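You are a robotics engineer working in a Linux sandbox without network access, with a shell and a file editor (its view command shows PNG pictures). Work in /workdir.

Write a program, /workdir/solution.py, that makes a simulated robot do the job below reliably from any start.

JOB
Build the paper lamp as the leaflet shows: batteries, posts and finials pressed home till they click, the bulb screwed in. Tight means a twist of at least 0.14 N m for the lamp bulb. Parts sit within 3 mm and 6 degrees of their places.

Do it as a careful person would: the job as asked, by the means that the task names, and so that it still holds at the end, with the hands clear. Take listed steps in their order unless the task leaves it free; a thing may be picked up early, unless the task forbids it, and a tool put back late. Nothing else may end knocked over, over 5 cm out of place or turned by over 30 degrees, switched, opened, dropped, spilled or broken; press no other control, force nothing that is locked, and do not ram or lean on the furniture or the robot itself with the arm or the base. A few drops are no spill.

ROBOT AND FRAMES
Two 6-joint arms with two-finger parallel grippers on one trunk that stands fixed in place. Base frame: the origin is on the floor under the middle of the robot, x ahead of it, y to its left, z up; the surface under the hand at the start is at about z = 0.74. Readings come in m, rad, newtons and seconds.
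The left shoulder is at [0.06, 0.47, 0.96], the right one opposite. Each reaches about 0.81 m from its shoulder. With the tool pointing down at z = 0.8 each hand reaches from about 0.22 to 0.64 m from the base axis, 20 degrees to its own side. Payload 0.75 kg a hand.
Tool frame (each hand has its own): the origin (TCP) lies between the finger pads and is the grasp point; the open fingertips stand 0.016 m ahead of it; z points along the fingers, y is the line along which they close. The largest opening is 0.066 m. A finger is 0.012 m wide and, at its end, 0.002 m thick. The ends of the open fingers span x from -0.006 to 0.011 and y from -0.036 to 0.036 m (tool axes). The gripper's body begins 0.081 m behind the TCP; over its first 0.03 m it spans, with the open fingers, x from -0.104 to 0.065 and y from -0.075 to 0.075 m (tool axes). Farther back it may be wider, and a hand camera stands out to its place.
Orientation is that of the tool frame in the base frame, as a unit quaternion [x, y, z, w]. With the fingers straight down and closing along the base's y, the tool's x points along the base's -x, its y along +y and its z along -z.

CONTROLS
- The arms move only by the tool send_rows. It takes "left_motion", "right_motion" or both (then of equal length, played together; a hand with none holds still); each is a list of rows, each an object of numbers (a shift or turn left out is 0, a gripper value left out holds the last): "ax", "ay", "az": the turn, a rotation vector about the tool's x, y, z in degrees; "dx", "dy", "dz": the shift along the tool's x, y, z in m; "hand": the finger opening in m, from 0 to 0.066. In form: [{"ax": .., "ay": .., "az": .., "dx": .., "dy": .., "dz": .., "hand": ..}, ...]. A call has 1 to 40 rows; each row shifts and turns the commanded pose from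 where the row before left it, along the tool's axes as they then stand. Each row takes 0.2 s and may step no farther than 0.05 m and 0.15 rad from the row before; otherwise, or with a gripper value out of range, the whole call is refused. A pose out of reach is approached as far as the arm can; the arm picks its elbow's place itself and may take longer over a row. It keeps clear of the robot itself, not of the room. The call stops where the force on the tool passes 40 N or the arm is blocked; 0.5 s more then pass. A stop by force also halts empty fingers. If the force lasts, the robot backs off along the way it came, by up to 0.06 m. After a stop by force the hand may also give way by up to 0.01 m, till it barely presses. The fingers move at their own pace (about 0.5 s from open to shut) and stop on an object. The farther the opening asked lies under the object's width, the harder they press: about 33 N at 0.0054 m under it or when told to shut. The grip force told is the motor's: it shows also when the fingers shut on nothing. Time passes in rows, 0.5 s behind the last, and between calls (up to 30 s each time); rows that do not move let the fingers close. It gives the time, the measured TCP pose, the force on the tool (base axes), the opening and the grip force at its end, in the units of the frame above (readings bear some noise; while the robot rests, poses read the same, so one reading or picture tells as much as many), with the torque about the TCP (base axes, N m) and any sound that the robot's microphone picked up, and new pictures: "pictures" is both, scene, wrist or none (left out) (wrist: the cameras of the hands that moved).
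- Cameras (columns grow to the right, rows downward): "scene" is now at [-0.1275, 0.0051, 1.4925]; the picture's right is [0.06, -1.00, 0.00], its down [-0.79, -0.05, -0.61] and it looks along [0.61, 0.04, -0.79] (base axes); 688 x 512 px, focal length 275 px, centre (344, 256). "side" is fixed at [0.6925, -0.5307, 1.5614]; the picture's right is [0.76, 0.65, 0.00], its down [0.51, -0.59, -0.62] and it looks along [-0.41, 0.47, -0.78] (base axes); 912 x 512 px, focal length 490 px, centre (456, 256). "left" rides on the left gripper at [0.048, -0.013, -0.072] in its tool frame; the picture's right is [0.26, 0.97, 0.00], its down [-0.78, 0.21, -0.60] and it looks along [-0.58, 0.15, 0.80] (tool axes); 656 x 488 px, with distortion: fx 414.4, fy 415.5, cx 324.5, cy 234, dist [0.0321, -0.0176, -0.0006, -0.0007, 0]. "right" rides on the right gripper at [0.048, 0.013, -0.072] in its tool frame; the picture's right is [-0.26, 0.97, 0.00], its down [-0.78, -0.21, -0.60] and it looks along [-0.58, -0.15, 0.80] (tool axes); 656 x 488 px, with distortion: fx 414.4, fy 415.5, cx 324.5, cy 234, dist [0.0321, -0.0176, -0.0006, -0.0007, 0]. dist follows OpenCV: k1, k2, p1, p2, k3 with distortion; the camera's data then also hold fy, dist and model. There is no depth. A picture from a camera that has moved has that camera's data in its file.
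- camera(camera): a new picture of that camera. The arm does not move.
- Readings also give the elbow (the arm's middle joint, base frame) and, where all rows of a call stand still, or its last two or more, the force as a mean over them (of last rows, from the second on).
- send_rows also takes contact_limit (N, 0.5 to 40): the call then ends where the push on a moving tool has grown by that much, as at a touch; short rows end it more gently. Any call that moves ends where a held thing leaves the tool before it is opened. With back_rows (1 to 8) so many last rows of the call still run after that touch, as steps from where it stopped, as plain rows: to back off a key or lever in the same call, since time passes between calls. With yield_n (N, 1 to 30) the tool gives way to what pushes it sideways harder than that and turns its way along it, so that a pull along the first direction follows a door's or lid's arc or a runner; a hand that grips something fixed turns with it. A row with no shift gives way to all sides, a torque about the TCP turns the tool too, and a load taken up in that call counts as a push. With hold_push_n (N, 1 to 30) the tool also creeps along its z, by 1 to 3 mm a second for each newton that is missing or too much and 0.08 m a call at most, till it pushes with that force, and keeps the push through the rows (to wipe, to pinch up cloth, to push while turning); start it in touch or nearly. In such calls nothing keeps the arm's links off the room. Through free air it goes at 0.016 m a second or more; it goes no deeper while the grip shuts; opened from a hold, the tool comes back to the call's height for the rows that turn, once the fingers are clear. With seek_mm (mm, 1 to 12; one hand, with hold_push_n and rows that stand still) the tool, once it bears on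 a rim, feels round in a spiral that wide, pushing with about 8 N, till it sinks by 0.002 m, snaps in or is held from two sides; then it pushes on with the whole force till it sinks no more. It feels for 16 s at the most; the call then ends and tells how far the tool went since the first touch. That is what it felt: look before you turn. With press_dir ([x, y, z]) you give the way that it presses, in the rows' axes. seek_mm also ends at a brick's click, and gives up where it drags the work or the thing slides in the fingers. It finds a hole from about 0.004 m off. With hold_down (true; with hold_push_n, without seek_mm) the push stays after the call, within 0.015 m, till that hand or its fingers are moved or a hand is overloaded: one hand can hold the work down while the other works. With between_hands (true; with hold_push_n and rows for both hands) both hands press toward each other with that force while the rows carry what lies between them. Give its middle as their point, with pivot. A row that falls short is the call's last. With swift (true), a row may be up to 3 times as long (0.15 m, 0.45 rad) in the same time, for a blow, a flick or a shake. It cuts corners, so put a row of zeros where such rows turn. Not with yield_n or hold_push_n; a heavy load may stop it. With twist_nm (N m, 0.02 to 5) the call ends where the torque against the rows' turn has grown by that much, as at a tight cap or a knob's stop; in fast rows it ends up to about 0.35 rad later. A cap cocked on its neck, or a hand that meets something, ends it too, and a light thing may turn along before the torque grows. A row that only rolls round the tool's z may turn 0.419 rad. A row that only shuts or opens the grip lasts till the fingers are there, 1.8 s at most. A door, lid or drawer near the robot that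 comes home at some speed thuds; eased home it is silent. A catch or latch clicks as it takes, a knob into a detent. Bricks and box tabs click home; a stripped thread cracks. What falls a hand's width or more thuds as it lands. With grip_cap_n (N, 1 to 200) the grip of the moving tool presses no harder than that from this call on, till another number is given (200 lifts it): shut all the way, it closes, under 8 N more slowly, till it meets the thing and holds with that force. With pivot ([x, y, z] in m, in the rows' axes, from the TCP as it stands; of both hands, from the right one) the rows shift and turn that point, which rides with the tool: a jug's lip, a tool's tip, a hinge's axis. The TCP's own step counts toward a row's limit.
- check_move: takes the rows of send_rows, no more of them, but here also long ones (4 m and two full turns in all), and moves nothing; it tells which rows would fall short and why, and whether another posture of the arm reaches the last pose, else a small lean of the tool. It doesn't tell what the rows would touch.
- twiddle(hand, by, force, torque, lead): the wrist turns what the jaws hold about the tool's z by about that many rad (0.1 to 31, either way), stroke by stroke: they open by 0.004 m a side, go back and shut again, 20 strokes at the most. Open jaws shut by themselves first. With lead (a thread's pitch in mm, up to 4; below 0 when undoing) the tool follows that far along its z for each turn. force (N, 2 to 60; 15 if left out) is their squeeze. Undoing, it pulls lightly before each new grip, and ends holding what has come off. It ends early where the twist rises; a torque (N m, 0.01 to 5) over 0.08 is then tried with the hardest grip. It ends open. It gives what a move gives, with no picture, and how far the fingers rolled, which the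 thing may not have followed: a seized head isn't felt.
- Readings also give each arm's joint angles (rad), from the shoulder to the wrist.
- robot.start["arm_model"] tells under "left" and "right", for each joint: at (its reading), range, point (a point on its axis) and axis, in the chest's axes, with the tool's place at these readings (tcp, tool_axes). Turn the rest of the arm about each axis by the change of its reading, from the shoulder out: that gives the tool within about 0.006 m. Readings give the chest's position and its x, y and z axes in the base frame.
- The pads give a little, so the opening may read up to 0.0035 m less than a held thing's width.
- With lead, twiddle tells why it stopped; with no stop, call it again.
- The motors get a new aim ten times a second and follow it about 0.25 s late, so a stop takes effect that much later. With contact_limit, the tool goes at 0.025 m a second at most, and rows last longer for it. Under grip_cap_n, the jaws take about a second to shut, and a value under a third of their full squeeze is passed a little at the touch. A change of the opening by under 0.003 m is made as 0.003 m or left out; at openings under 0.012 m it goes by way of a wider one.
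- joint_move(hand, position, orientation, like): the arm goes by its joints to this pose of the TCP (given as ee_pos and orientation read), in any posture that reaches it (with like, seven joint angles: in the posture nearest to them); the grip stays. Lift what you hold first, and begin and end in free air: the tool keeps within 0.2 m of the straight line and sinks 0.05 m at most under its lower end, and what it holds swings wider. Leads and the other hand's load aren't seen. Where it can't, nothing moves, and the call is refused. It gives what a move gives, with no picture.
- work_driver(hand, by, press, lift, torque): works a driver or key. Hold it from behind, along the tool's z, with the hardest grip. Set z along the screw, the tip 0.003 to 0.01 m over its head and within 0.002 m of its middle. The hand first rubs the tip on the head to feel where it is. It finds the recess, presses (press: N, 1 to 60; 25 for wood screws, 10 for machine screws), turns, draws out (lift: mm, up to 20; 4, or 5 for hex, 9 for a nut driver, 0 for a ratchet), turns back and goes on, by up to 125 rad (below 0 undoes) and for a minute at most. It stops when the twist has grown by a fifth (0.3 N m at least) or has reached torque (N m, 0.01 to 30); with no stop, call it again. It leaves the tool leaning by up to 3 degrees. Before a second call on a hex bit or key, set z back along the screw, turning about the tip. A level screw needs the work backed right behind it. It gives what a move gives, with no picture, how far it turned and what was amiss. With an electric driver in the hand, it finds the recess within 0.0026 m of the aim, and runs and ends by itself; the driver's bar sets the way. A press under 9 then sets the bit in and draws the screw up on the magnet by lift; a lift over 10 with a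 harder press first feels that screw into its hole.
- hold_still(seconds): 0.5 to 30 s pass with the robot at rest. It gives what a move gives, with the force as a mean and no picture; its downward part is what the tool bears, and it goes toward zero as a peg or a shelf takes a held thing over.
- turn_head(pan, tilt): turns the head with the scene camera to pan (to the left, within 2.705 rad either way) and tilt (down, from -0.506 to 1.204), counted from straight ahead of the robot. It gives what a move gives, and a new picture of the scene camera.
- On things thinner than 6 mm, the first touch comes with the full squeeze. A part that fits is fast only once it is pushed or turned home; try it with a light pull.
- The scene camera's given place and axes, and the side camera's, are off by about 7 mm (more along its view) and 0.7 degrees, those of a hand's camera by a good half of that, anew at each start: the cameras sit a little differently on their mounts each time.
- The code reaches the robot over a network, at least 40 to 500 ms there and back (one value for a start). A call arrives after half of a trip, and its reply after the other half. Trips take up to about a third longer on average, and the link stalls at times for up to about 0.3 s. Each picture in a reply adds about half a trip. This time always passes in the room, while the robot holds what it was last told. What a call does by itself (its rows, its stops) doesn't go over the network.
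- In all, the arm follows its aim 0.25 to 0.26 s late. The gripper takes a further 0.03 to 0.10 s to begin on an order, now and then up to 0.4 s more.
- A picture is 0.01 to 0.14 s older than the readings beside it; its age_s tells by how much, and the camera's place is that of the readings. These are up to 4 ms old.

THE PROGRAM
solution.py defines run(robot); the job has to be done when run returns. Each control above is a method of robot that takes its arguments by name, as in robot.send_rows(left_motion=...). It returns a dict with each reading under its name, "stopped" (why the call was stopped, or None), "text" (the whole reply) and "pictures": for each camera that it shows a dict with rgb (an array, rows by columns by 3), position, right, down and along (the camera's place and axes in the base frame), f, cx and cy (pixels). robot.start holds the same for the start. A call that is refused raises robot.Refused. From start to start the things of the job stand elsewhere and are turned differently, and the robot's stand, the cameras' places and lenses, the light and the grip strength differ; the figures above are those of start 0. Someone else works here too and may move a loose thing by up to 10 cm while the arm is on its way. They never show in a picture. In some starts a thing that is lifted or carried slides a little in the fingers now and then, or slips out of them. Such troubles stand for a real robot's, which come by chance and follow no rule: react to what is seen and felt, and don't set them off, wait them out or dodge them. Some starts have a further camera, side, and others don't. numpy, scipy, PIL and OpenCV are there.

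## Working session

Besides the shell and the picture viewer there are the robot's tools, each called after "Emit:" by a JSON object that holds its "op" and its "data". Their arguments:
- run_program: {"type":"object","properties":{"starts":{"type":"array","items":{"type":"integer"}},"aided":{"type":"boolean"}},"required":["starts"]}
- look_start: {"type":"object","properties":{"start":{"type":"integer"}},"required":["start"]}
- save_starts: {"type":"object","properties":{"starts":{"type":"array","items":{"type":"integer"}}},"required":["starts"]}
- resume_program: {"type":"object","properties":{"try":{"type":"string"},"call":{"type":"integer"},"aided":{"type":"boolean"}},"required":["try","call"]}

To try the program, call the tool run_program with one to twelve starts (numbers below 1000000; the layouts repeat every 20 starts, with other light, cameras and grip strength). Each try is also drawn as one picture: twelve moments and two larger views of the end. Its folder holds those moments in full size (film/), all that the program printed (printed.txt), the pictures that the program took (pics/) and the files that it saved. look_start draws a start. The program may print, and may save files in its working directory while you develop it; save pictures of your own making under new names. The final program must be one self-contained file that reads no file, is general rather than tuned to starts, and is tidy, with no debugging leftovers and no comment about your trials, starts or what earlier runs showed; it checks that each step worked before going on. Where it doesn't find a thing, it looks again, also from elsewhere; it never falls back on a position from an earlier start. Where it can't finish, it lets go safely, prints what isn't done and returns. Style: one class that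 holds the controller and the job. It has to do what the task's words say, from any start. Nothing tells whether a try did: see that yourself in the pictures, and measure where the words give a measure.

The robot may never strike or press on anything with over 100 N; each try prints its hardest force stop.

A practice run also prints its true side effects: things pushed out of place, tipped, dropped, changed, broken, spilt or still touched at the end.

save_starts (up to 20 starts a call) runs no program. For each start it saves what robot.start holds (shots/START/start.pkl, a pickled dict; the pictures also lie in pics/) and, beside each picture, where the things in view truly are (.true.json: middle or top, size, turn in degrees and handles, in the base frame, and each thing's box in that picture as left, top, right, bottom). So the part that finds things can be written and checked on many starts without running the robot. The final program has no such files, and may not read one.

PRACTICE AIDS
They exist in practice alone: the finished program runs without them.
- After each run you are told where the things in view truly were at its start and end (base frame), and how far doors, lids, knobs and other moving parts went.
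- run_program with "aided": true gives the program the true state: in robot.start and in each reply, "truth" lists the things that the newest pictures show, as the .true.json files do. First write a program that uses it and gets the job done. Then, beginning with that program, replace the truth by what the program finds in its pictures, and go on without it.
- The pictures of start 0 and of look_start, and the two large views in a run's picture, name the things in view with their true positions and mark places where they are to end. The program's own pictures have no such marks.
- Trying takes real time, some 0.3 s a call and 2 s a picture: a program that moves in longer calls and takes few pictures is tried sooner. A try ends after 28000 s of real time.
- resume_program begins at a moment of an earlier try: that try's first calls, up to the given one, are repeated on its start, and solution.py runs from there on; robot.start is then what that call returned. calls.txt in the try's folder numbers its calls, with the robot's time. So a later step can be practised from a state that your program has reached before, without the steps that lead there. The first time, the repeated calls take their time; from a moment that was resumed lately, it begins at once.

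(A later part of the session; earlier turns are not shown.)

```bash
cd /workdir; cat src/vision.py
```

```text
# ---------------------------------------------------------------- solid models and their edges in pictures

# Each material's colour beside the mat's (log red/blue, log green excess, log brightness), and how far it strays.
MATERIALS = {
    'any': ((0.43, 0.01, -0.2), (0.4, 0.1, 0.6)),
    'mat': ((0.0, 0.0, 0.0), (0.06, 0.02, 0.3)),
    'table': ((0.25, 0.06, 0.23), (0.08, 0.05, 0.28)),
    'wood': ((0.74, -0.07, -0.66), (0.26, 0.03, 0.35)),
    'pine': ((0.77, 0.05, -0.55), (0.17, 0.03, 0.38)),
    'hole': ((0.95, -0.08, -1.75), (0.35, 0.07, 0.6)),
    'white': ((0.34, 0.02, 0.3), (0.08, 0.018, 0.3)),
    'paper': ((0.52, 0.04, -0.15), (0.12, 0.03, 0.45)),
    'brass': ((1.15, 0.28, -0.55), (0.45, 0.12, 0.45)),
    'label': ((0.93, 0.2, -0.08), (0.17, 0.06, 0.22)),
    'green': ((-0.03, 0.52, -0.5), (0.13, 0.15, 0.3)),
    'copper': ((1.0, 0.1, -0.5), (0.38, 0.08, 0.45)),
    'steel': ((0.3, 0.01, -0.45), (0.12, 0.03, 0.5)),
    'finger': ((0.29, 0.0, -1.2), (0.12, 0.03, 0.38)),
}
MATERIAL = {name: i for i, name in enumerate(MATERIALS)}
COLOUR, SPREAD = (np.array(part) for part in zip(*MATERIALS.values()))


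def loft(rings, material, traced=True, spacing=0.00213):
    """A convex solid through a stack of like polygons, with sample points along its edges."""
    rings = np.asarray(rings, float)
    k, n = rings.shape[:2]
    ahead = np.roll(rings, -1, 1)
    normals = np.cross(ahead[1:] - rings[:-1], rings[1:] - ahead[:-1]).reshape(-1, 3)
    anchors = ((rings[:-1] + rings[1:] + ahead[:-1] + ahead[1:]) / 4).reshape(-1, 3)
    caps = [np.cross(rings[j] - rings[j].mean(0), ahead[j] - rings[j].mean(0)).sum(0) for j in (0, -1)]
    normals, anchors = np.vstack([normals, caps]), np.vstack([anchors, rings[[0, -1]].mean(1)])
    normals *= np.sign(((anchors - rings.mean((0, 1))) * normals).sum(1))[:, None]
    normals /= np.linalg.norm(normals, axis=1)[:, None]
    planes = np.c_[normals, -(normals * anchors).sum(1)]
    sides = np.arange((k - 1) * n).reshape(k - 1, n)
    stack = np.vstack([np.full(n, sides.size), sides, np.full(n, sides.size + 1)])
    first = np.r_[np.roll(sides, 1, 1).ravel(), stack[:-1].ravel()]
    second = np.r_[sides.ravel(), stack[1:].ravel()]
    start = np.vstack([rings[:-1].reshape(-1, 3), rings.reshape(-1, 3)])
    span = np.vstack([rings[1:].reshape(-1, 3), ahead.reshape(-1, 3)]) - start
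    length = np.linalg.norm(span, axis=1)
    count = np.ceil(length / spacing).astype(int) * traced
    edge = np.repeat(np.arange(len(count)), count)
    part = (np.arange(len(edge)) - (np.cumsum(count) - count)[edge] + 0.5) / count[edge]
    return Record(planes=planes, corners=rings.reshape(-1, 3), material=MATERIAL[material],
                  points=start[edge] + part[:, None] * span[edge], steps=span[edge] / count[edge, None],
                  faces=np.stack([planes[first[edge]], planes[second[edge]]], 1))


def rectangle(x0, x1, y0, y1, z):
    return [(x0, y0, z), (x1, y0, z), (x1, y1, z), (x0, y1, z)]


def block(x, y, sx, sy, z0, z1, material, **options):
    return loft([rectangle(x - sx / 2, x + sx / 2, y - sy / 2, y + sy / 2, z) for z in (z0, z1)], material, **options)


def lathe(x, y, profile, material, sides=24, **options):
    """A convex solid of revolution from (radius, height) pairs."""
    turn = np.arange(sides) * 2 * np.pi / sides
    grow = 2 / (1 + np.cos(np.pi / sides))
    return loft([np.c_[x + grow * r * np.cos(turn), y + grow * r * np.sin(turn), np.full(sides, z)]
                 for r, z in profile], material, **options)


def shape(solids):
    faces = np.concatenate([s.faces for s in solids])
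    return Record(solids=solids, points=np.concatenate([s.points for s in solids]), faces=faces,
                  steps=np.concatenate([s.steps for s in solids]),
                  crease=(faces[:, 0, :3] * faces[:, 1, :3]).sum(1) < 0.8)


def node(T=None, parent=None, model=None):
    """A frame that rides on another, and the rigid thing that it carries."""
    return Record(T=np.eye(4) if T is None else T, parent=parent, model=model, slot=None)


def placed(frame):
    return frame.T if frame.parent is None else placed(frame.parent) @ frame.T


def among(thing, things):
    return any(thing is other for other in things)


def rides_on(frame, carrier):
    return frame is not None and (frame is carrier or rides_on(frame.parent, carrier))


def make_view(picture, camera):
    """A picture freed of distortion, with the frame of its camera."""
    rgb = picture['rgb'].astype(np.float32)
    K = np.array([[picture['f'], 0, picture['cx']], [0, picture.get('fy', picture['f']), picture['cy']], [0, 0, 1]])
    K[:2, 2] -= 0.5
    if 'dist' in picture:
        maps = cv2.initUndistortRectifyMap(K, np.asarray(picture['dist'], float), None, K, rgb.shape[1::-1], cv2.CV_32FC1)
        rgb = cv2.remap(rgb, *maps, cv2.INTER_CUBIC, borderMode=cv2.BORDER_REPLICATE).clip(0, 255)
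    r, g, b = np.log(cv2.GaussianBlur(rgb, (0, 0), 0.9) + 6).transpose(2, 0, 1)
    return Record(rgb=rgb, tone=np.dstack([r - b, g - (r + b) / 2, (r + g + b) / 3]), camera=camera,
                  f=K.diagonal()[:2].copy(), centre=K[:2, 2], size=np.array(rgb.shape[1::-1]))


def pixels(view, points):
    """Pixel places of points that are given in the camera's frame."""
    return points[..., :2] / np.maximum(points[..., 2:], 1e-4) * view.f + view.centre


def cast(view, bodies, uv):
    """Depth, material, face normal and body number of what the model shows at these pixels."""
    rays = np.c_[(uv - view.centre) / view.f, np.ones(len(uv))]
    depth, material = np.full(len(uv), 9.0), np.zeros(len(uv), int)
    normal, owner = np.zeros((len(uv), 3)), np.full(len(uv), -1)
    to_camera = inverse(placed(view.camera))
    u, v = uv[:, 0].copy(), uv[:, 1].copy()
    for number, body in enumerate(bodies):
        T = to_camera @ placed(body)
        for solid in body.model.solids:
            corners = apply(T, solid.corners)
            if corners[:, 2].max() < 0.005:
                continue
            if corners[:, 2].min() < 0.005:
                near = np.arange(len(uv))
            else:
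                outline = pixels(view, corners)
                low, high = outline.min(0), outline.max(0)
                if (high < 0).any() or (low > view.size).any():
                    continue
                near = np.flatnonzero((u >= low[0]) & (u <= high[0]) & (v >= low[1]) & (v <= high[1]))
            if not len(near):
                continue
            n = solid.planes[:, :3] @ T[:3, :3].T
            slope = rays[near] @ n.T
            reach = (n @ T[:3, 3] - solid.planes[:, 3]) / np.where(np.abs(slope) < 1e-12, 1e-12, slope)
            entries = np.where(slope < 0, reach, -9.0)
            face = entries.argmax(1)
            entry = entries[np.arange(len(near)), face]
            hit = (entry < np.where(slope < 0, 9.0, reach).min(1)) & (entry > 0) & (entry < depth[near])
            near = near[hit]
            depth[near], material[near], normal[near], owner[near] = entry[hit], solid.material, n[face[hit]], number
    return depth, material, normal, owner


def edges(view, bodies, traced):
    """The edges of the traced bodies that the view should show, with the material on either side."""
    to_camera = inverse(placed(view.camera))
    found = [[np.zeros((0, *size), kind) for size, kind in (((), int), ((), int), ((3,), float), ((3,), float), ((2,), float), ((2,), float))]]
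    for number, body in enumerate(bodies):
        if not among(body, traced):
            continue
        T, model = to_camera @ placed(body), body.model
        front = model.faces @ np.r_[inverse(T)[:3, 3], 1] > 0
        index = np.flatnonzero((front[:, 0] != front[:, 1]) | (front[:, 0] & model.crease))
        points = apply(T, model.points[index])
        uv = pixels(view, points)
        along = pixels(view, points + model.steps[index] @ T[:3, :3].T) - uv
        keep = (points[:, 2] > 0.02) & (uv > 5).all(1) & (uv < view.size - 6).all(1) & (np.hypot(*along.T) > 0.25)
        found.append([a[keep] for a in (np.full(len(index), number), index, model.points[index], points, uv, along)])
    body, index, local, points, uv, along = (np.concatenate(part) for part in zip(*found))
    length = np.hypot(*along.T)
    normal = np.c_[-along[:, 1], along[:, 0]] / length[:, None]
    shifts = (0, 1.5, -1.5, 3.5, -3.5)
    depth, material, face, owner = (a.reshape(len(shifts), len(uv), *a.shape[1:]) for a in
                                    cast(view, bodies, np.vstack([uv + s * normal for s in shifts])))
    z = points[:, 2]
    bend = (face[1] * face[2]).sum(1) < 0.75
    differs = material[1] != material[2]
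    hidden = (owner[1:] != body) & (depth[1:] < z - 0.012)
    keep = (depth[0] > z - 0.0008) & ~hidden.any(0) & (differs | bend | (np.abs(depth[1] - depth[2]) > 0.008))
    keep &= (owner[1] == body) | (owner[2] == body)
    wide = (material[3] == material[1]) & (material[4] == material[2])
    weight = np.minimum(length / 4, 1.0) * np.where(differs, 1.0, 0.4) * np.where(wide, 1.0, 0.5)
    gap = COLOUR[material[1]] - COLOUR[material[2]]
    probe = gap / (SPREAD[material[1]] ** 2 + SPREAD[material[2]] ** 2)
    probe /= np.maximum((probe * gap).sum(1), 1e-9)[:, None]
    return Record(view=view, bodies=bodies, body=body[keep], index=index[keep], local=local[keep], normal=normal[keep],
                  weight=weight[keep], probe=probe[keep], differs=differs[keep], sides=material[1:3, keep].T)


def project(seen, free):
    """Where the edge points fall in the picture, and how they move with each free frame."""
    view = seen.view
    world = np.zeros((len(seen.body), 3))
    for number in np.unique(seen.body):
        world[seen.body == number] = apply(placed(seen.bodies[number]), seen.local[seen.body == number])
    C = placed(view.camera)
    points = apply(inverse(C), world)
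    z = np.maximum(points[:, 2], 1e-3)
    lens = (C[:3, :2].T[None] - (points[:, :2] / z[:, None])[:, :, None] * C[:3, 2]) * (view.f / z[:, None])[:, :, None]
    J = np.zeros((len(z), 2, 6 * len(free)))
    for k, frame in enumerate(free):
        sign = np.array([rides_on(b, frame) for b in seen.bodies], float)[seen.body] - rides_on(view.camera, frame)
        F = placed(frame)
        J[:, :, 6 * k:6 * k + 3] = lens @ F[:3, :3]
        J[:, :, 6 * k + 3:6 * k + 6] = np.cross((world - F[:3, 3])[:, None], lens) @ F[:3, :3]
        J[:, :, 6 * k:6 * k + 6] *= sign[:, None, None]
    return pixels(view, points), J


def sample(image, uv):
    """The image at any array of pixel places."""
    flat = uv.reshape(-1, 2).astype(np.float32)
    rows = np.pad(flat, ((0, -len(flat) % 1024), (0, 0))).reshape(-1, 1024, 2)
    if not len(flat):
        return np.zeros(uv.shape[:-1] + image.shape[2:], np.float32)
    values = cv2.remap(image, rows, None, cv2.INTER_LINEAR, borderMode=cv2.BORDER_REPLICATE)
    return values.reshape(-1, *image.shape[2:])[:len(flat)].reshape(uv.shape[:-1] + image.shape[2:])


def contrast(tone, uv, normal, probe, reach):
    """How much of the expected change of colour is there across edges at these places, from 0 to 1."""
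    change = sample(tone, uv + reach * normal) - sample(tone, uv - reach * normal)
    return np.clip((change * probe).sum(-1), -0.3, 0.8) / 0.8


def match(seen, uv, reach):
    """For each edge point the offsets along its normal of the three best edges nearby, and their merit."""
    t = np.arange(-reach - 2.5, reach + 2.6, 0.5)
    line = uv[:, None] + t[None, :, None] * seen.normal[:, None]
    side = np.c_[seen.normal[:, 1], -seen.normal[:, 0]][:, None] * 1.2
    rgb = sum(sample(seen.view.rgb, line + k * side) for k in (-1, 0, 1)) / 3
    tone = sample(seen.view.tone, line)
    slope = np.linalg.norm(rgb[:, 3:] + rgb[:, 2:-1] - rgb[:, 1:-2] - rgb[:, :-3], axis=2)
    slope = (slope[:, 1:] + slope[:, :-1])[:, 2:-2] / 4
    level = rgb[:, 4:-4].mean(2)
    agree = ((tone[:, 8:] - tone[:, :-8]) * seen.probe[:, None]).sum(2)
    merit = np.clip((slope - 2.5) / (0.1 * level + 5), 0, 1)
    merit *= np.where(seen.differs[:, None], np.clip((agree - 0.08) / 0.35, 0, 1), 0.8)
    before, here, after = slope[:, :-2], slope[:, 1:-1], slope[:, 2:]
    merit = merit[:, 1:-1] * ((here > before) & (here >= after))
    merit *= np.sqrt(np.minimum(here / (0.6 * (here * (merit > 0)).max(1, keepdims=True) + 1e-6), 1))
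    place = t[5:-5] + 0.25 * (before - after) / np.minimum(before - 2 * here + after, -1e-6)
    best = np.argsort(-merit, 1)[:, :3]
    return np.take_along_axis(np.where(merit > 0, place, 0), best, 1), np.take_along_axis(merit, best, 1)


def search(sights, free, covariance, rng):
    """Moves the free frames to the best match of colour edges within their uncertainty."""
    parts = []
    for seen in sights:
        pick = np.flatnonzero(seen.differs)
        uv, J = project(seen, free)
        pick = pick[np.abs(J[pick]).sum((1, 2)) > 0]
        if len(pick):
            pick = rng.choice(pick, min(len(pick), 350), replace=False, p=seen.weight[pick] / seen.weight[pick].sum())
            parts.append((seen, pick, uv[pick], J[pick]))
    if not parts:
        return
    root = np.linalg.cholesky(covariance)
    moves = np.concatenate([J @ root for *_, J in parts])
    strength, axes = np.linalg.eigh(np.einsum('nia,nib->ab', moves, moves) / len(moves))
    size = np.sqrt(np.maximum(strength, 1e-9))
    best, width = np.zeros((1, len(size))), np.ones(len(size)) * 1.3
    for blur in (9.0, 5.0, 3.0, 2.0, 1.5):
        if blur > 2 and size.max() < 0.8 * blur:
            continue
        trials = np.vstack([best, best[rng.integers(len(best), size=500)] + rng.normal(size=(500, len(size))) * width])
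        score = -0.003 * (trials ** 2).sum(1)
        for seen, pick, uv, J in parts:
            tone = cv2.GaussianBlur(seen.view.tone, (0, 0), blur / 2)
            places = uv + (trials @ (J @ root @ axes).reshape(-1, len(size)).T).reshape(len(trials), -1, 2)
            score += contrast(tone, places, seen.normal[pick], seen.probe[pick], blur).sum(1) / len(moves)
        best, width = trials[np.argsort(-score)[:6]], np.minimum(0.6 * blur / size, 0.5)
    step = root @ axes @ best[0]
    for k, frame in enumerate(free):
        frame.T = frame.T @ nudge(step[6 * k:6 * k + 6])


def fit(scenes, free, start, covariance, reaches=(6, 4, 2.5)):
    """Fits the free frames to the pictures. Each scene is (view, bodies in it, bodies whose edges count)."""
    prior = np.linalg.inv(covariance)
    for turn, reach in enumerate(reaches):
        if turn != 1:
            sights = [edges(*scene) for scene in scenes]
        rows, places, merits, weights = [], [], [], []
        for seen in sights:
            uv, J = project(seen, free)
            place, merit = match(seen, uv, reach)
            rows.append(np.einsum('ni,nia->na', seen.normal, J))
            places.append(place), merits.append(merit), weights.append(seen.weight)
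        A, place, merit, weight = (np.concatenate(part) for part in (rows, places, merits, weights))
        drift = np.concatenate([offset(T, frame.T) for T, frame in zip(start, free)])
        step, every = np.zeros(len(drift)), np.arange(len(A))
        for scale in np.geomspace(reach * 0.6, max(reach * 0.25, 0.7), 8):
            error = place - (A @ step)[:, None]
            trust = merit / (1 + (error / scale) ** 2) ** 2
            choice = trust.argmax(1)
            w = weight * trust[every, choice] * 0.25
            information = (A.T * w) @ A + prior
            step = np.linalg.solve(information, (A.T * w) @ place[every, choice] - prior @ drift)
        for k, frame in enumerate(free):
            frame.T = frame.T @ nudge(step[6 * k:6 * k + 6])
    miss = place[every, choice] - A @ step
    good = merit[every, choice] * (np.abs(miss) < 1.3)
    for seen, part in zip(sights, np.split(np.c_[miss, good], np.cumsum([len(s.body) for s in sights])[:-1])):
        seen.miss, seen.good = part.T
    return Record(sights=sights, covariance=np.linalg.inv(information))


def support(result, bodies=None):
    """The share of these bodies' colour edges that the pictures bear out, and the amount of such edges."""
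    total = found = 0.0
    for seen in result.sights:
        chosen = np.array([bodies is None or among(body, bodies) for body in seen.bodies])[seen.body]
        weight = seen.weight * chosen * seen.differs
        total, found = total + weight.sum(), found + weight @ seen.good
    return found / max(total, 1e-9), total


def unlikeness(view, uv):
    """How badly the colour at these pixels suits each material."""
    strays = (sample(view.tone, uv)[..., None, :] - view.balance - COLOUR) / SPREAD
    return (strays ** 2).sum(-1) / 2 + np.log(SPREAD).sum(1)


def surround(view, bodies, spot, radius):
    """The pixels round a spot, with what the model shows there so far."""
    middle = apply(inverse(placed(view.camera)), spot)
    steps = np.linspace(-1, 1, 56) * radius / middle[2] * view.f[0] * np.linalg.norm(middle) / middle[2]
    uv = pixels(view, middle) + np.stack(np.meshgrid(steps, steps), -1).reshape(-1, 2)
    depth, material, _, _ = cast(view, bodies, uv)
    depth[(uv < 0).any(1) | (uv > view.size - 1).any(1)] = 0
    cost = unlikeness(view, uv)
    cost = np.minimum(cost - cost.min(1, keepdims=True), 4) / 4
    return Record(view=view, uv=uv, depth=depth, cost=cost, plain=cost[np.arange(len(uv)), material])


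def explains(patch, body):
    """How many pixels of a patch a further body explains, less those against it; how many show it; how many could."""
    depth, material, _, owner = cast(patch.view, [body], patch.uv)
    shown = np.flatnonzero(depth < patch.depth)
    return (patch.plain[shown] - patch.cost[shown, material[shown]]).sum(), len(shown), (owner == 0).sum()


def climb(merit, x, steps):
    """The best place near x by a search along the axes with shrinking steps, and its merit."""
    best = merit(x)
    for scale in (1, 1, 1, 0.5, 0.5, 0.25):
        for step in np.diag(steps * scale)[steps > 0]:
            best, x = max([(best, x)] + [(merit(y), y) for y in (x + step, x - step)], key=lambda pair: pair[0])
    return x, best
```

```bash
cd /workdir; cat src/model.py
```

```text
# The kit's frame has its origin under the middle of the base, on top of the mat; x points away from the robot.
def box(x, y, z, sx, sy, sz, rounding=0.0):
    """A rounded box for keeping clear of: its middle, its inner half sizes and its rounding."""
    return [x, y, z, sx / 2 - rounding, sy / 2 - rounding, sz / 2 - rounding, rounding]


def model(name, solids, boxes, rests=(), **traits):
    return Record(**vars(shape(solids)), name=name, boxes=np.array(boxes), rests=rests, **traits)


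CORNERS = np.array([(1, 1), (1, -1), (-1, 1), (-1, -1)])
FLUSH = 0.0001
POST_STANDS = [(-0.155, 0.15 + 0.065 * k) for k in range(4)]
PANEL_STANDS = [(-0.16, -0.15 - 0.06 * k) for k in range(4)]
RINGS = [(-0.155, 0.07, 0.013, 0.0075, 0.012), (-0.155, 0.015, 0.013, 0.0075, 0.012), (-0.155, -0.06, 0.015, 0.0072, 0.014)]
RAILS = [(0.0, 0.178), (0.0, 0.262)]
TABLE_TOP, BASE_TOP, SOCKET_TOP, PITCH = -0.004, 0.03, 0.045, 0.06
WELLS = [(0.038, 0.018), (0.038, -0.018)]
LYING, ALL_WAYS = ry(np.pi / 2), np.arange(24) * np.pi / 12
LEAFLET = pose(ry(0.45), (0.125, 0, 0))

GROUND = model('ground', [
    block(0.2, 0, 0.93, 1.1, -0.03, TABLE_TOP, 'table', traced=False),
    block(-0.07, 0, 0.34, 0.82, -0.014, 0, 'mat', spacing=0.004137),
], [box(0.2, 0, -0.1 + TABLE_TOP, 1.1, 1.6, 0.2), box(-0.07, 0, -0.05, 0.34, 0.82, 0.1), box(0, 0.6, 0.04, 0.5, 0.3, 0.1)])

HOLDERS = model('holders', [
    *(block(x, y, 0.032, 0.032, -0.002, 0.018, 'pine') for x, y in POST_STANDS),
    *(block(x, y, 0.12, 0.016, -0.002, 0.02, 'pine') for x, y in PANEL_STANDS),
    *(block(x, y, 0.16, 0.01, -0.002, 0.012, 'pine') for x, y in RAILS),
    *(lathe(x, y, [(outer, -0.002), (outer, top)], 'pine') for x, y, outer, _, top in RINGS),
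    *(lathe(x, y, [(inner, 0), (inner, top + FLUSH)], 'hole') for x, y, _, inner, top in RINGS),
], [*(box(x, y, 0.009, 0.032, 0.032, 0.018) for x, y in POST_STANDS),
    *(box(x, y, 0.01, 0.12, 0.016, 0.02) for x, y in PANEL_STANDS),
    *(box(x, y, 0.006, 0.16, 0.01, 0.012) for x, y in RAILS),
    *(box(x, y, 0, 2 * outer, 2 * outer, 2 * top, 0.007) for x, y, outer, _, top in RINGS)])

BASE = model('base', [
    block(0, 0, 0.152, 0.152, 0, BASE_TOP, 'wood'),
    block(0, 0, 0.162, 0.162, 0, 0.009, 'wood'),
    *(block(x, y, 0.0126, 0.0126, 0.02, BASE_TOP + FLUSH, 'hole') for x, y in CORNERS * PITCH),
    *(lathe(x, y, [(0.0074, 0.02), (0.0074, BASE_TOP + FLUSH)], 'hole') for x, y in WELLS),
    lathe(0, 0, [(0.013, 0.02), (0.013, SOCKET_TOP)], 'white'),
    lathe(0, 0, [(0.0071, 0.02), (0.0071, SOCKET_TOP + FLUSH)], 'steel'),
    block(0.0223, 0, 0.0095, 0.05, 0.02, BASE_TOP + FLUSH, 'label'),
], [box(0, 0, 0.015, 0.152, 0.152, 0.03), box(0, 0, 0.0045, 0.162, 0.162, 0.009), box(0, 0, 0.03, 0.026, 0.026, 0.03, 0.004)],
    play=[0.001, 0.001, 0.0001, 0.0005, 0.0005, 0.005])


def rail(a, b):
    """One of the four rails that form a post's grooves, which flare at the top."""
    return loft([rectangle(a * inner, a * 0.01, b * inner, b * 0.01, z)
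                 for inner, z in ((0.0028, 0.017), (0.0028, 0.14), (0.005, 0.151))], 'wood')


POST = model('post', [
    block(0, 0, 0.012, 0.012, 0, 0.018, 'wood'),
    *(rail(a, b) for a, b in CORNERS),
    block(0, 0, 0.01, 0.01, 0.017, 0.151, 'wood'),
    lathe(0, 0, [(0.0039, 0.15), (0.0039, 0.1715), (0.002, 0.175)], 'wood', sides=16),
], [box(0, 0, 0.009, 0.012, 0.012, 0.018), box(0, 0, 0.084, 0.02, 0.02, 0.134), box(0, 0, 0.16, 0.008, 0.008, 0.03, 0.004)],
    play=[0.0003, 0.0003, 0.0003, 0.01, 0.01, 0.01])

PANEL = model('panel', [
    *(block(a * 0.0495, 0, 0.009, 0.005, 0, 0.134, 'wood') for a in (-1, 1)),
    *(block(0, 0, 0.104, 0.005, z, z + 0.0065, 'wood') for z in (0, 0.1275)),
    block(0, 0, 0.1, 0.002, 0.004, 0.13, 'paper', traced=False),
], [box(0, 0, 0.067, 0.108, 0.005, 0.134)], play=[0.001, 0.0005, 0.0003, 0.02, 0.001, 0.004])

BARS = [(0.0607, 0, 0.0306, 0.152), (-0.0607, 0, 0.0306, 0.152), (0, 0.0607, 0.152, 0.0306), (0, -0.0607, 0.152, 0.0306)]
FRAME = model('frame', [
    *(block(*bar, 0, 0.012, 'wood') for bar in BARS),
    *(lathe(x, y, [(0.0047, 0.006), (0.0047, 0.012 + FLUSH)], 'hole', sides=16) for x, y in CORNERS * PITCH),
], [box(x, y, 0.006, sx, sy, 0.012) for x, y, sx, sy in BARS], play=[0.002, 0.002, 0.0002, 0.001, 0.001, 0.01])


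BATTERY = model('battery', [
    lathe(0, 0, [(0.0068, 0), (0.0068, 0.0357)], 'green'),
    lathe(0, 0, [(0.0068, 0.0357), (0.0068, 0.0488)], 'copper'),
], [box(0, 0, 0.025, 0.014, 0.014, 0.05, 0.005)],
    colour='green', heart=(0, 0, 0.0185), area=0.0005, radius=0.032,
    rests=[(LYING, 0.007, ALL_WAYS), (np.eye(3), 0.0185, [0])])

BULB = model('bulb', [
    lathe(0, 0, [(0.0062, 0.001), (0.0062, 0.0136)], 'steel'),
    lathe(0, 0, [(0.0075, 0.0136), (0.0188, 0.0397), (0.0202, 0.046), (0.0196, 0.0578), (0.0139, 0.0658), (0.004, 0.07)], 'white'),
], [box(0, 0, 0.05, 0.04, 0.04, 0.04, 0.02), box(0, 0, 0.032, 0.03, 0.03, 0.03, 0.015), box(0, 0, 0.012, 0.014, 0.014, 0.024, 0.005)],
    colour='white', heart=(0, 0, 0.045), area=0.0015, radius=0.045,
    rests=[(ry(1.274), 0.0185, ALL_WAYS), (LYING, 0.02, ALL_WAYS), (np.eye(3), 0.046, [0])])

FINIAL = model('finial', [
    lathe(0, 0, [(0.0088, 0), (0.0088, 0.018), (0.006, 0.0212)], 'brass'),
], [box(0, 0, 0.0105, 0.018, 0.018, 0.021, 0.006)],
    colour='brass', heart=(0, 0, 0.01), area=0.00035, radius=0.014,
    rests=[(np.eye(3), 0.01, [0]), (LYING, 0.009, ALL_WAYS)])

ROOF = model('roof', [
    block(0, 0, 0.088, 0.088, 0, 0.008, 'wood', traced=False),
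    loft([rectangle(-half, half, -half, half, z) for half, z in ((0.049, 0.0078), (0.049, 0.0102), (0.016, 0.023))], 'wood'),
    lathe(0, 0, [(0.0079, 0.022), (0.0079, 0.041)], 'brass'),
    lathe(0, 0, [(0.0079, 0.04), (0.0099, 0.0418), (0.0099, 0.0424), (0.008, 0.044)], 'brass'),
], [box(0, 0, 0.006, 0.098, 0.098, 0.012), box(0, 0, 0.009, 0.075, 0.075, 0.018), box(0, 0, 0.012, 0.048, 0.048, 0.024),
    box(0, 0, 0.034, 0.018, 0.018, 0.02, 0.006)],
    colour='wood', heart=(0, 0, 0.012), area=0.008, radius=0.07,
    rests=[(np.eye(3), 0.012, ALL_WAYS / 4)])


STOCK = [(ROOF, 1), (BULB, 1), (BATTERY, 2), (FINIAL, 4)]
LAYOUT = [(BASE, pose()), (FRAME, shift(0, 0.22, 0.012)), *((POST, shift(x, y, 0.001)) for x, y in POST_STANDS),
          *((PANEL, pose(rx(-0.04), (x, y - 0.0005, 0))) for x, y in PANEL_STANDS)]


def finger(side):
    """A finger in the tool's frame, when the hand is shut."""
    def section(x0, x1, y0, y1, z):
        return rectangle(x0, x1, side * y0, side * y1, z)
    tip, middle = (-0.0015, 0.0086, 0.0, 0.002, 0.0159), (-0.016, 0.0167, 0.004, 0.0198, -0.025)
    root = [(-0.017, 0.0177, 0.0035, 0.0208, -0.0249), (-0.029, 0.034, 0.003, 0.021, -0.06), (-0.029, 0.034, 0.003, 0.021, -0.08)]
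    return model('finger', [loft([section(*tip), section(*middle)], 'finger', spacing=0.00113),
                            loft([section(*ring) for ring in root], 'finger', traced=False)],
                 [box(0.0025, side * 0.003, 0.01, 0.014, 0.006, 0.012), box(0.002, side * 0.007, -0.003, 0.023, 0.011, 0.014),
                  box(0.0005, side * 0.011, -0.018, 0.032, 0.016, 0.016), box(0.001, side * 0.013, -0.054, 0.056, 0.02, 0.056, 0.004)])


FINGERS = [finger(-1), finger(1)]
GRIPPER_BOXES = [box(0.002, 0, -0.097, 0.064, 0.15, 0.034), box(-0.083, 0, -0.115, 0.046, 0.046, 0.046, 0.008),
                 box(-0.045, 0, -0.125, 0.05, 0.036, 0.03), box(0, 0, -0.165, 0.07, 0.07, 0.14, 0.025),
                 box(0.048, 0, -0.081, 0.036, 0.052, 0.03, 0.008)]
GRIPPER = model('gripper', [block(x, y, 2 * (a + r), 2 * (b + r), z - c - r, z + c + r, 'finger', traced=False)
                            for x, y, z, a, b, c, r in GRIPPER_BOXES], GRIPPER_BOXES)


# ---------------------------------------------------------------- keeping clear

def shell(boxes, spacing, margin=0.0):
    """Spheres (x, y, z, radius) that cover the skin of rounded boxes."""
    spheres = []
    for *middle, a, b, c, rounding in boxes:
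        halves = np.array([a, b, c])
        counts = np.where(halves < 0.25 * spacing, 1, np.ceil(2 * halves / spacing) + 1).astype(int)
        grid = np.stack(np.meshgrid(*(np.linspace(-1, 1, n) * (n > 1) for n in counts)), -1).reshape(-1, 3)
        grid = grid[((np.abs(grid) == 1) | (counts == 1)).any(1)]
        spheres.append(np.c_[middle + grid * halves, np.full(len(grid), rounding + (halves * (counts == 1)).max() + margin)])
    return np.vstack(spheres)


def finger_skin():
    """Points on the finger that lies toward the tool's y, when the hand is shut."""
    sections = np.array([(-0.075, -0.024, 0.028, 0.003, 0.022), (-0.05, -0.028, 0.032, 0.003, 0.022),
                         (-0.025, -0.016, 0.0175, 0.004, 0.02), (0.016, -0.002, 0.009, 0.0, 0.0025)])
    points = []
    for z in (0.016, 0.011, 0.006, 0.0, -0.007, -0.015, -0.025, -0.037, -0.05, -0.065):
        x0, x1, y0, y1 = (np.interp(z, sections[:, 0], column) for column in sections[:, 1:].T)
        points += [(x, y, z, 0.0) for x in np.linspace(x0, x1, 3 if z > -0.02 else 5) for y in (y0, y1)]
    return np.array(points)


FINGER_SKIN, GRIPPER_SKIN = finger_skin(), shell(GRIPPER_BOXES, 0.019, margin=0.004)


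def fingers_skin(width):
    one = FINGER_SKIN + [0, width / 2, 0, 0]
    return np.vstack([one, one * [1, -1, 1, 1]])


def moved(T, spheres):
    return np.c_[apply(T, spheres[:, :3]), spheres[:, 3]]


def obstacles(placements):
    """Gathers pairs of a pose and its boxes for quick measuring."""
    axes = np.concatenate([np.tile(T[:3, :3], (len(boxes), 1, 1)) for T, boxes in placements])
    middle = np.vstack([apply(T, np.asarray(boxes)[:, :3]) for T, boxes in placements])
    sizes = np.vstack([np.asarray(boxes)[:, 3:] for _, boxes in placements])
    extent = np.einsum('mij,mj->mi', np.abs(axes), sizes[:, :3]) + sizes[:, 3:]
    return Record(axes=axes, origin=np.einsum('mi,mij->mj', middle, axes), half=sizes[:, :3], rounding=sizes[:, 3],
                  low=middle - extent, high=middle + extent)


def gap(spheres, things, enough=0.05):
    """The least distance between the spheres and the obstacles, up to what is enough."""
    centres, radii = spheres[:, :3], spheres[:, 3:]
    near = ((things.low < (centres + radii).max(0) + enough) & (things.high > (centres - radii).min(0) - enough)).all(1)
    if not near.any():
        return enough
    out = np.abs(centres @ things.axes[near] - things.origin[near, None]) - things.half[near, None]
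    x, y, z = out.transpose(2, 0, 1)
    outside = np.sqrt(np.maximum(x, 0) ** 2 + np.maximum(y, 0) ** 2 + np.maximum(z, 0) ** 2)
    distance = outside + np.minimum(np.maximum(np.maximum(x, y), z), 0) - things.rounding[near, None] - radii.T
    return min(distance.min(), enough)
```

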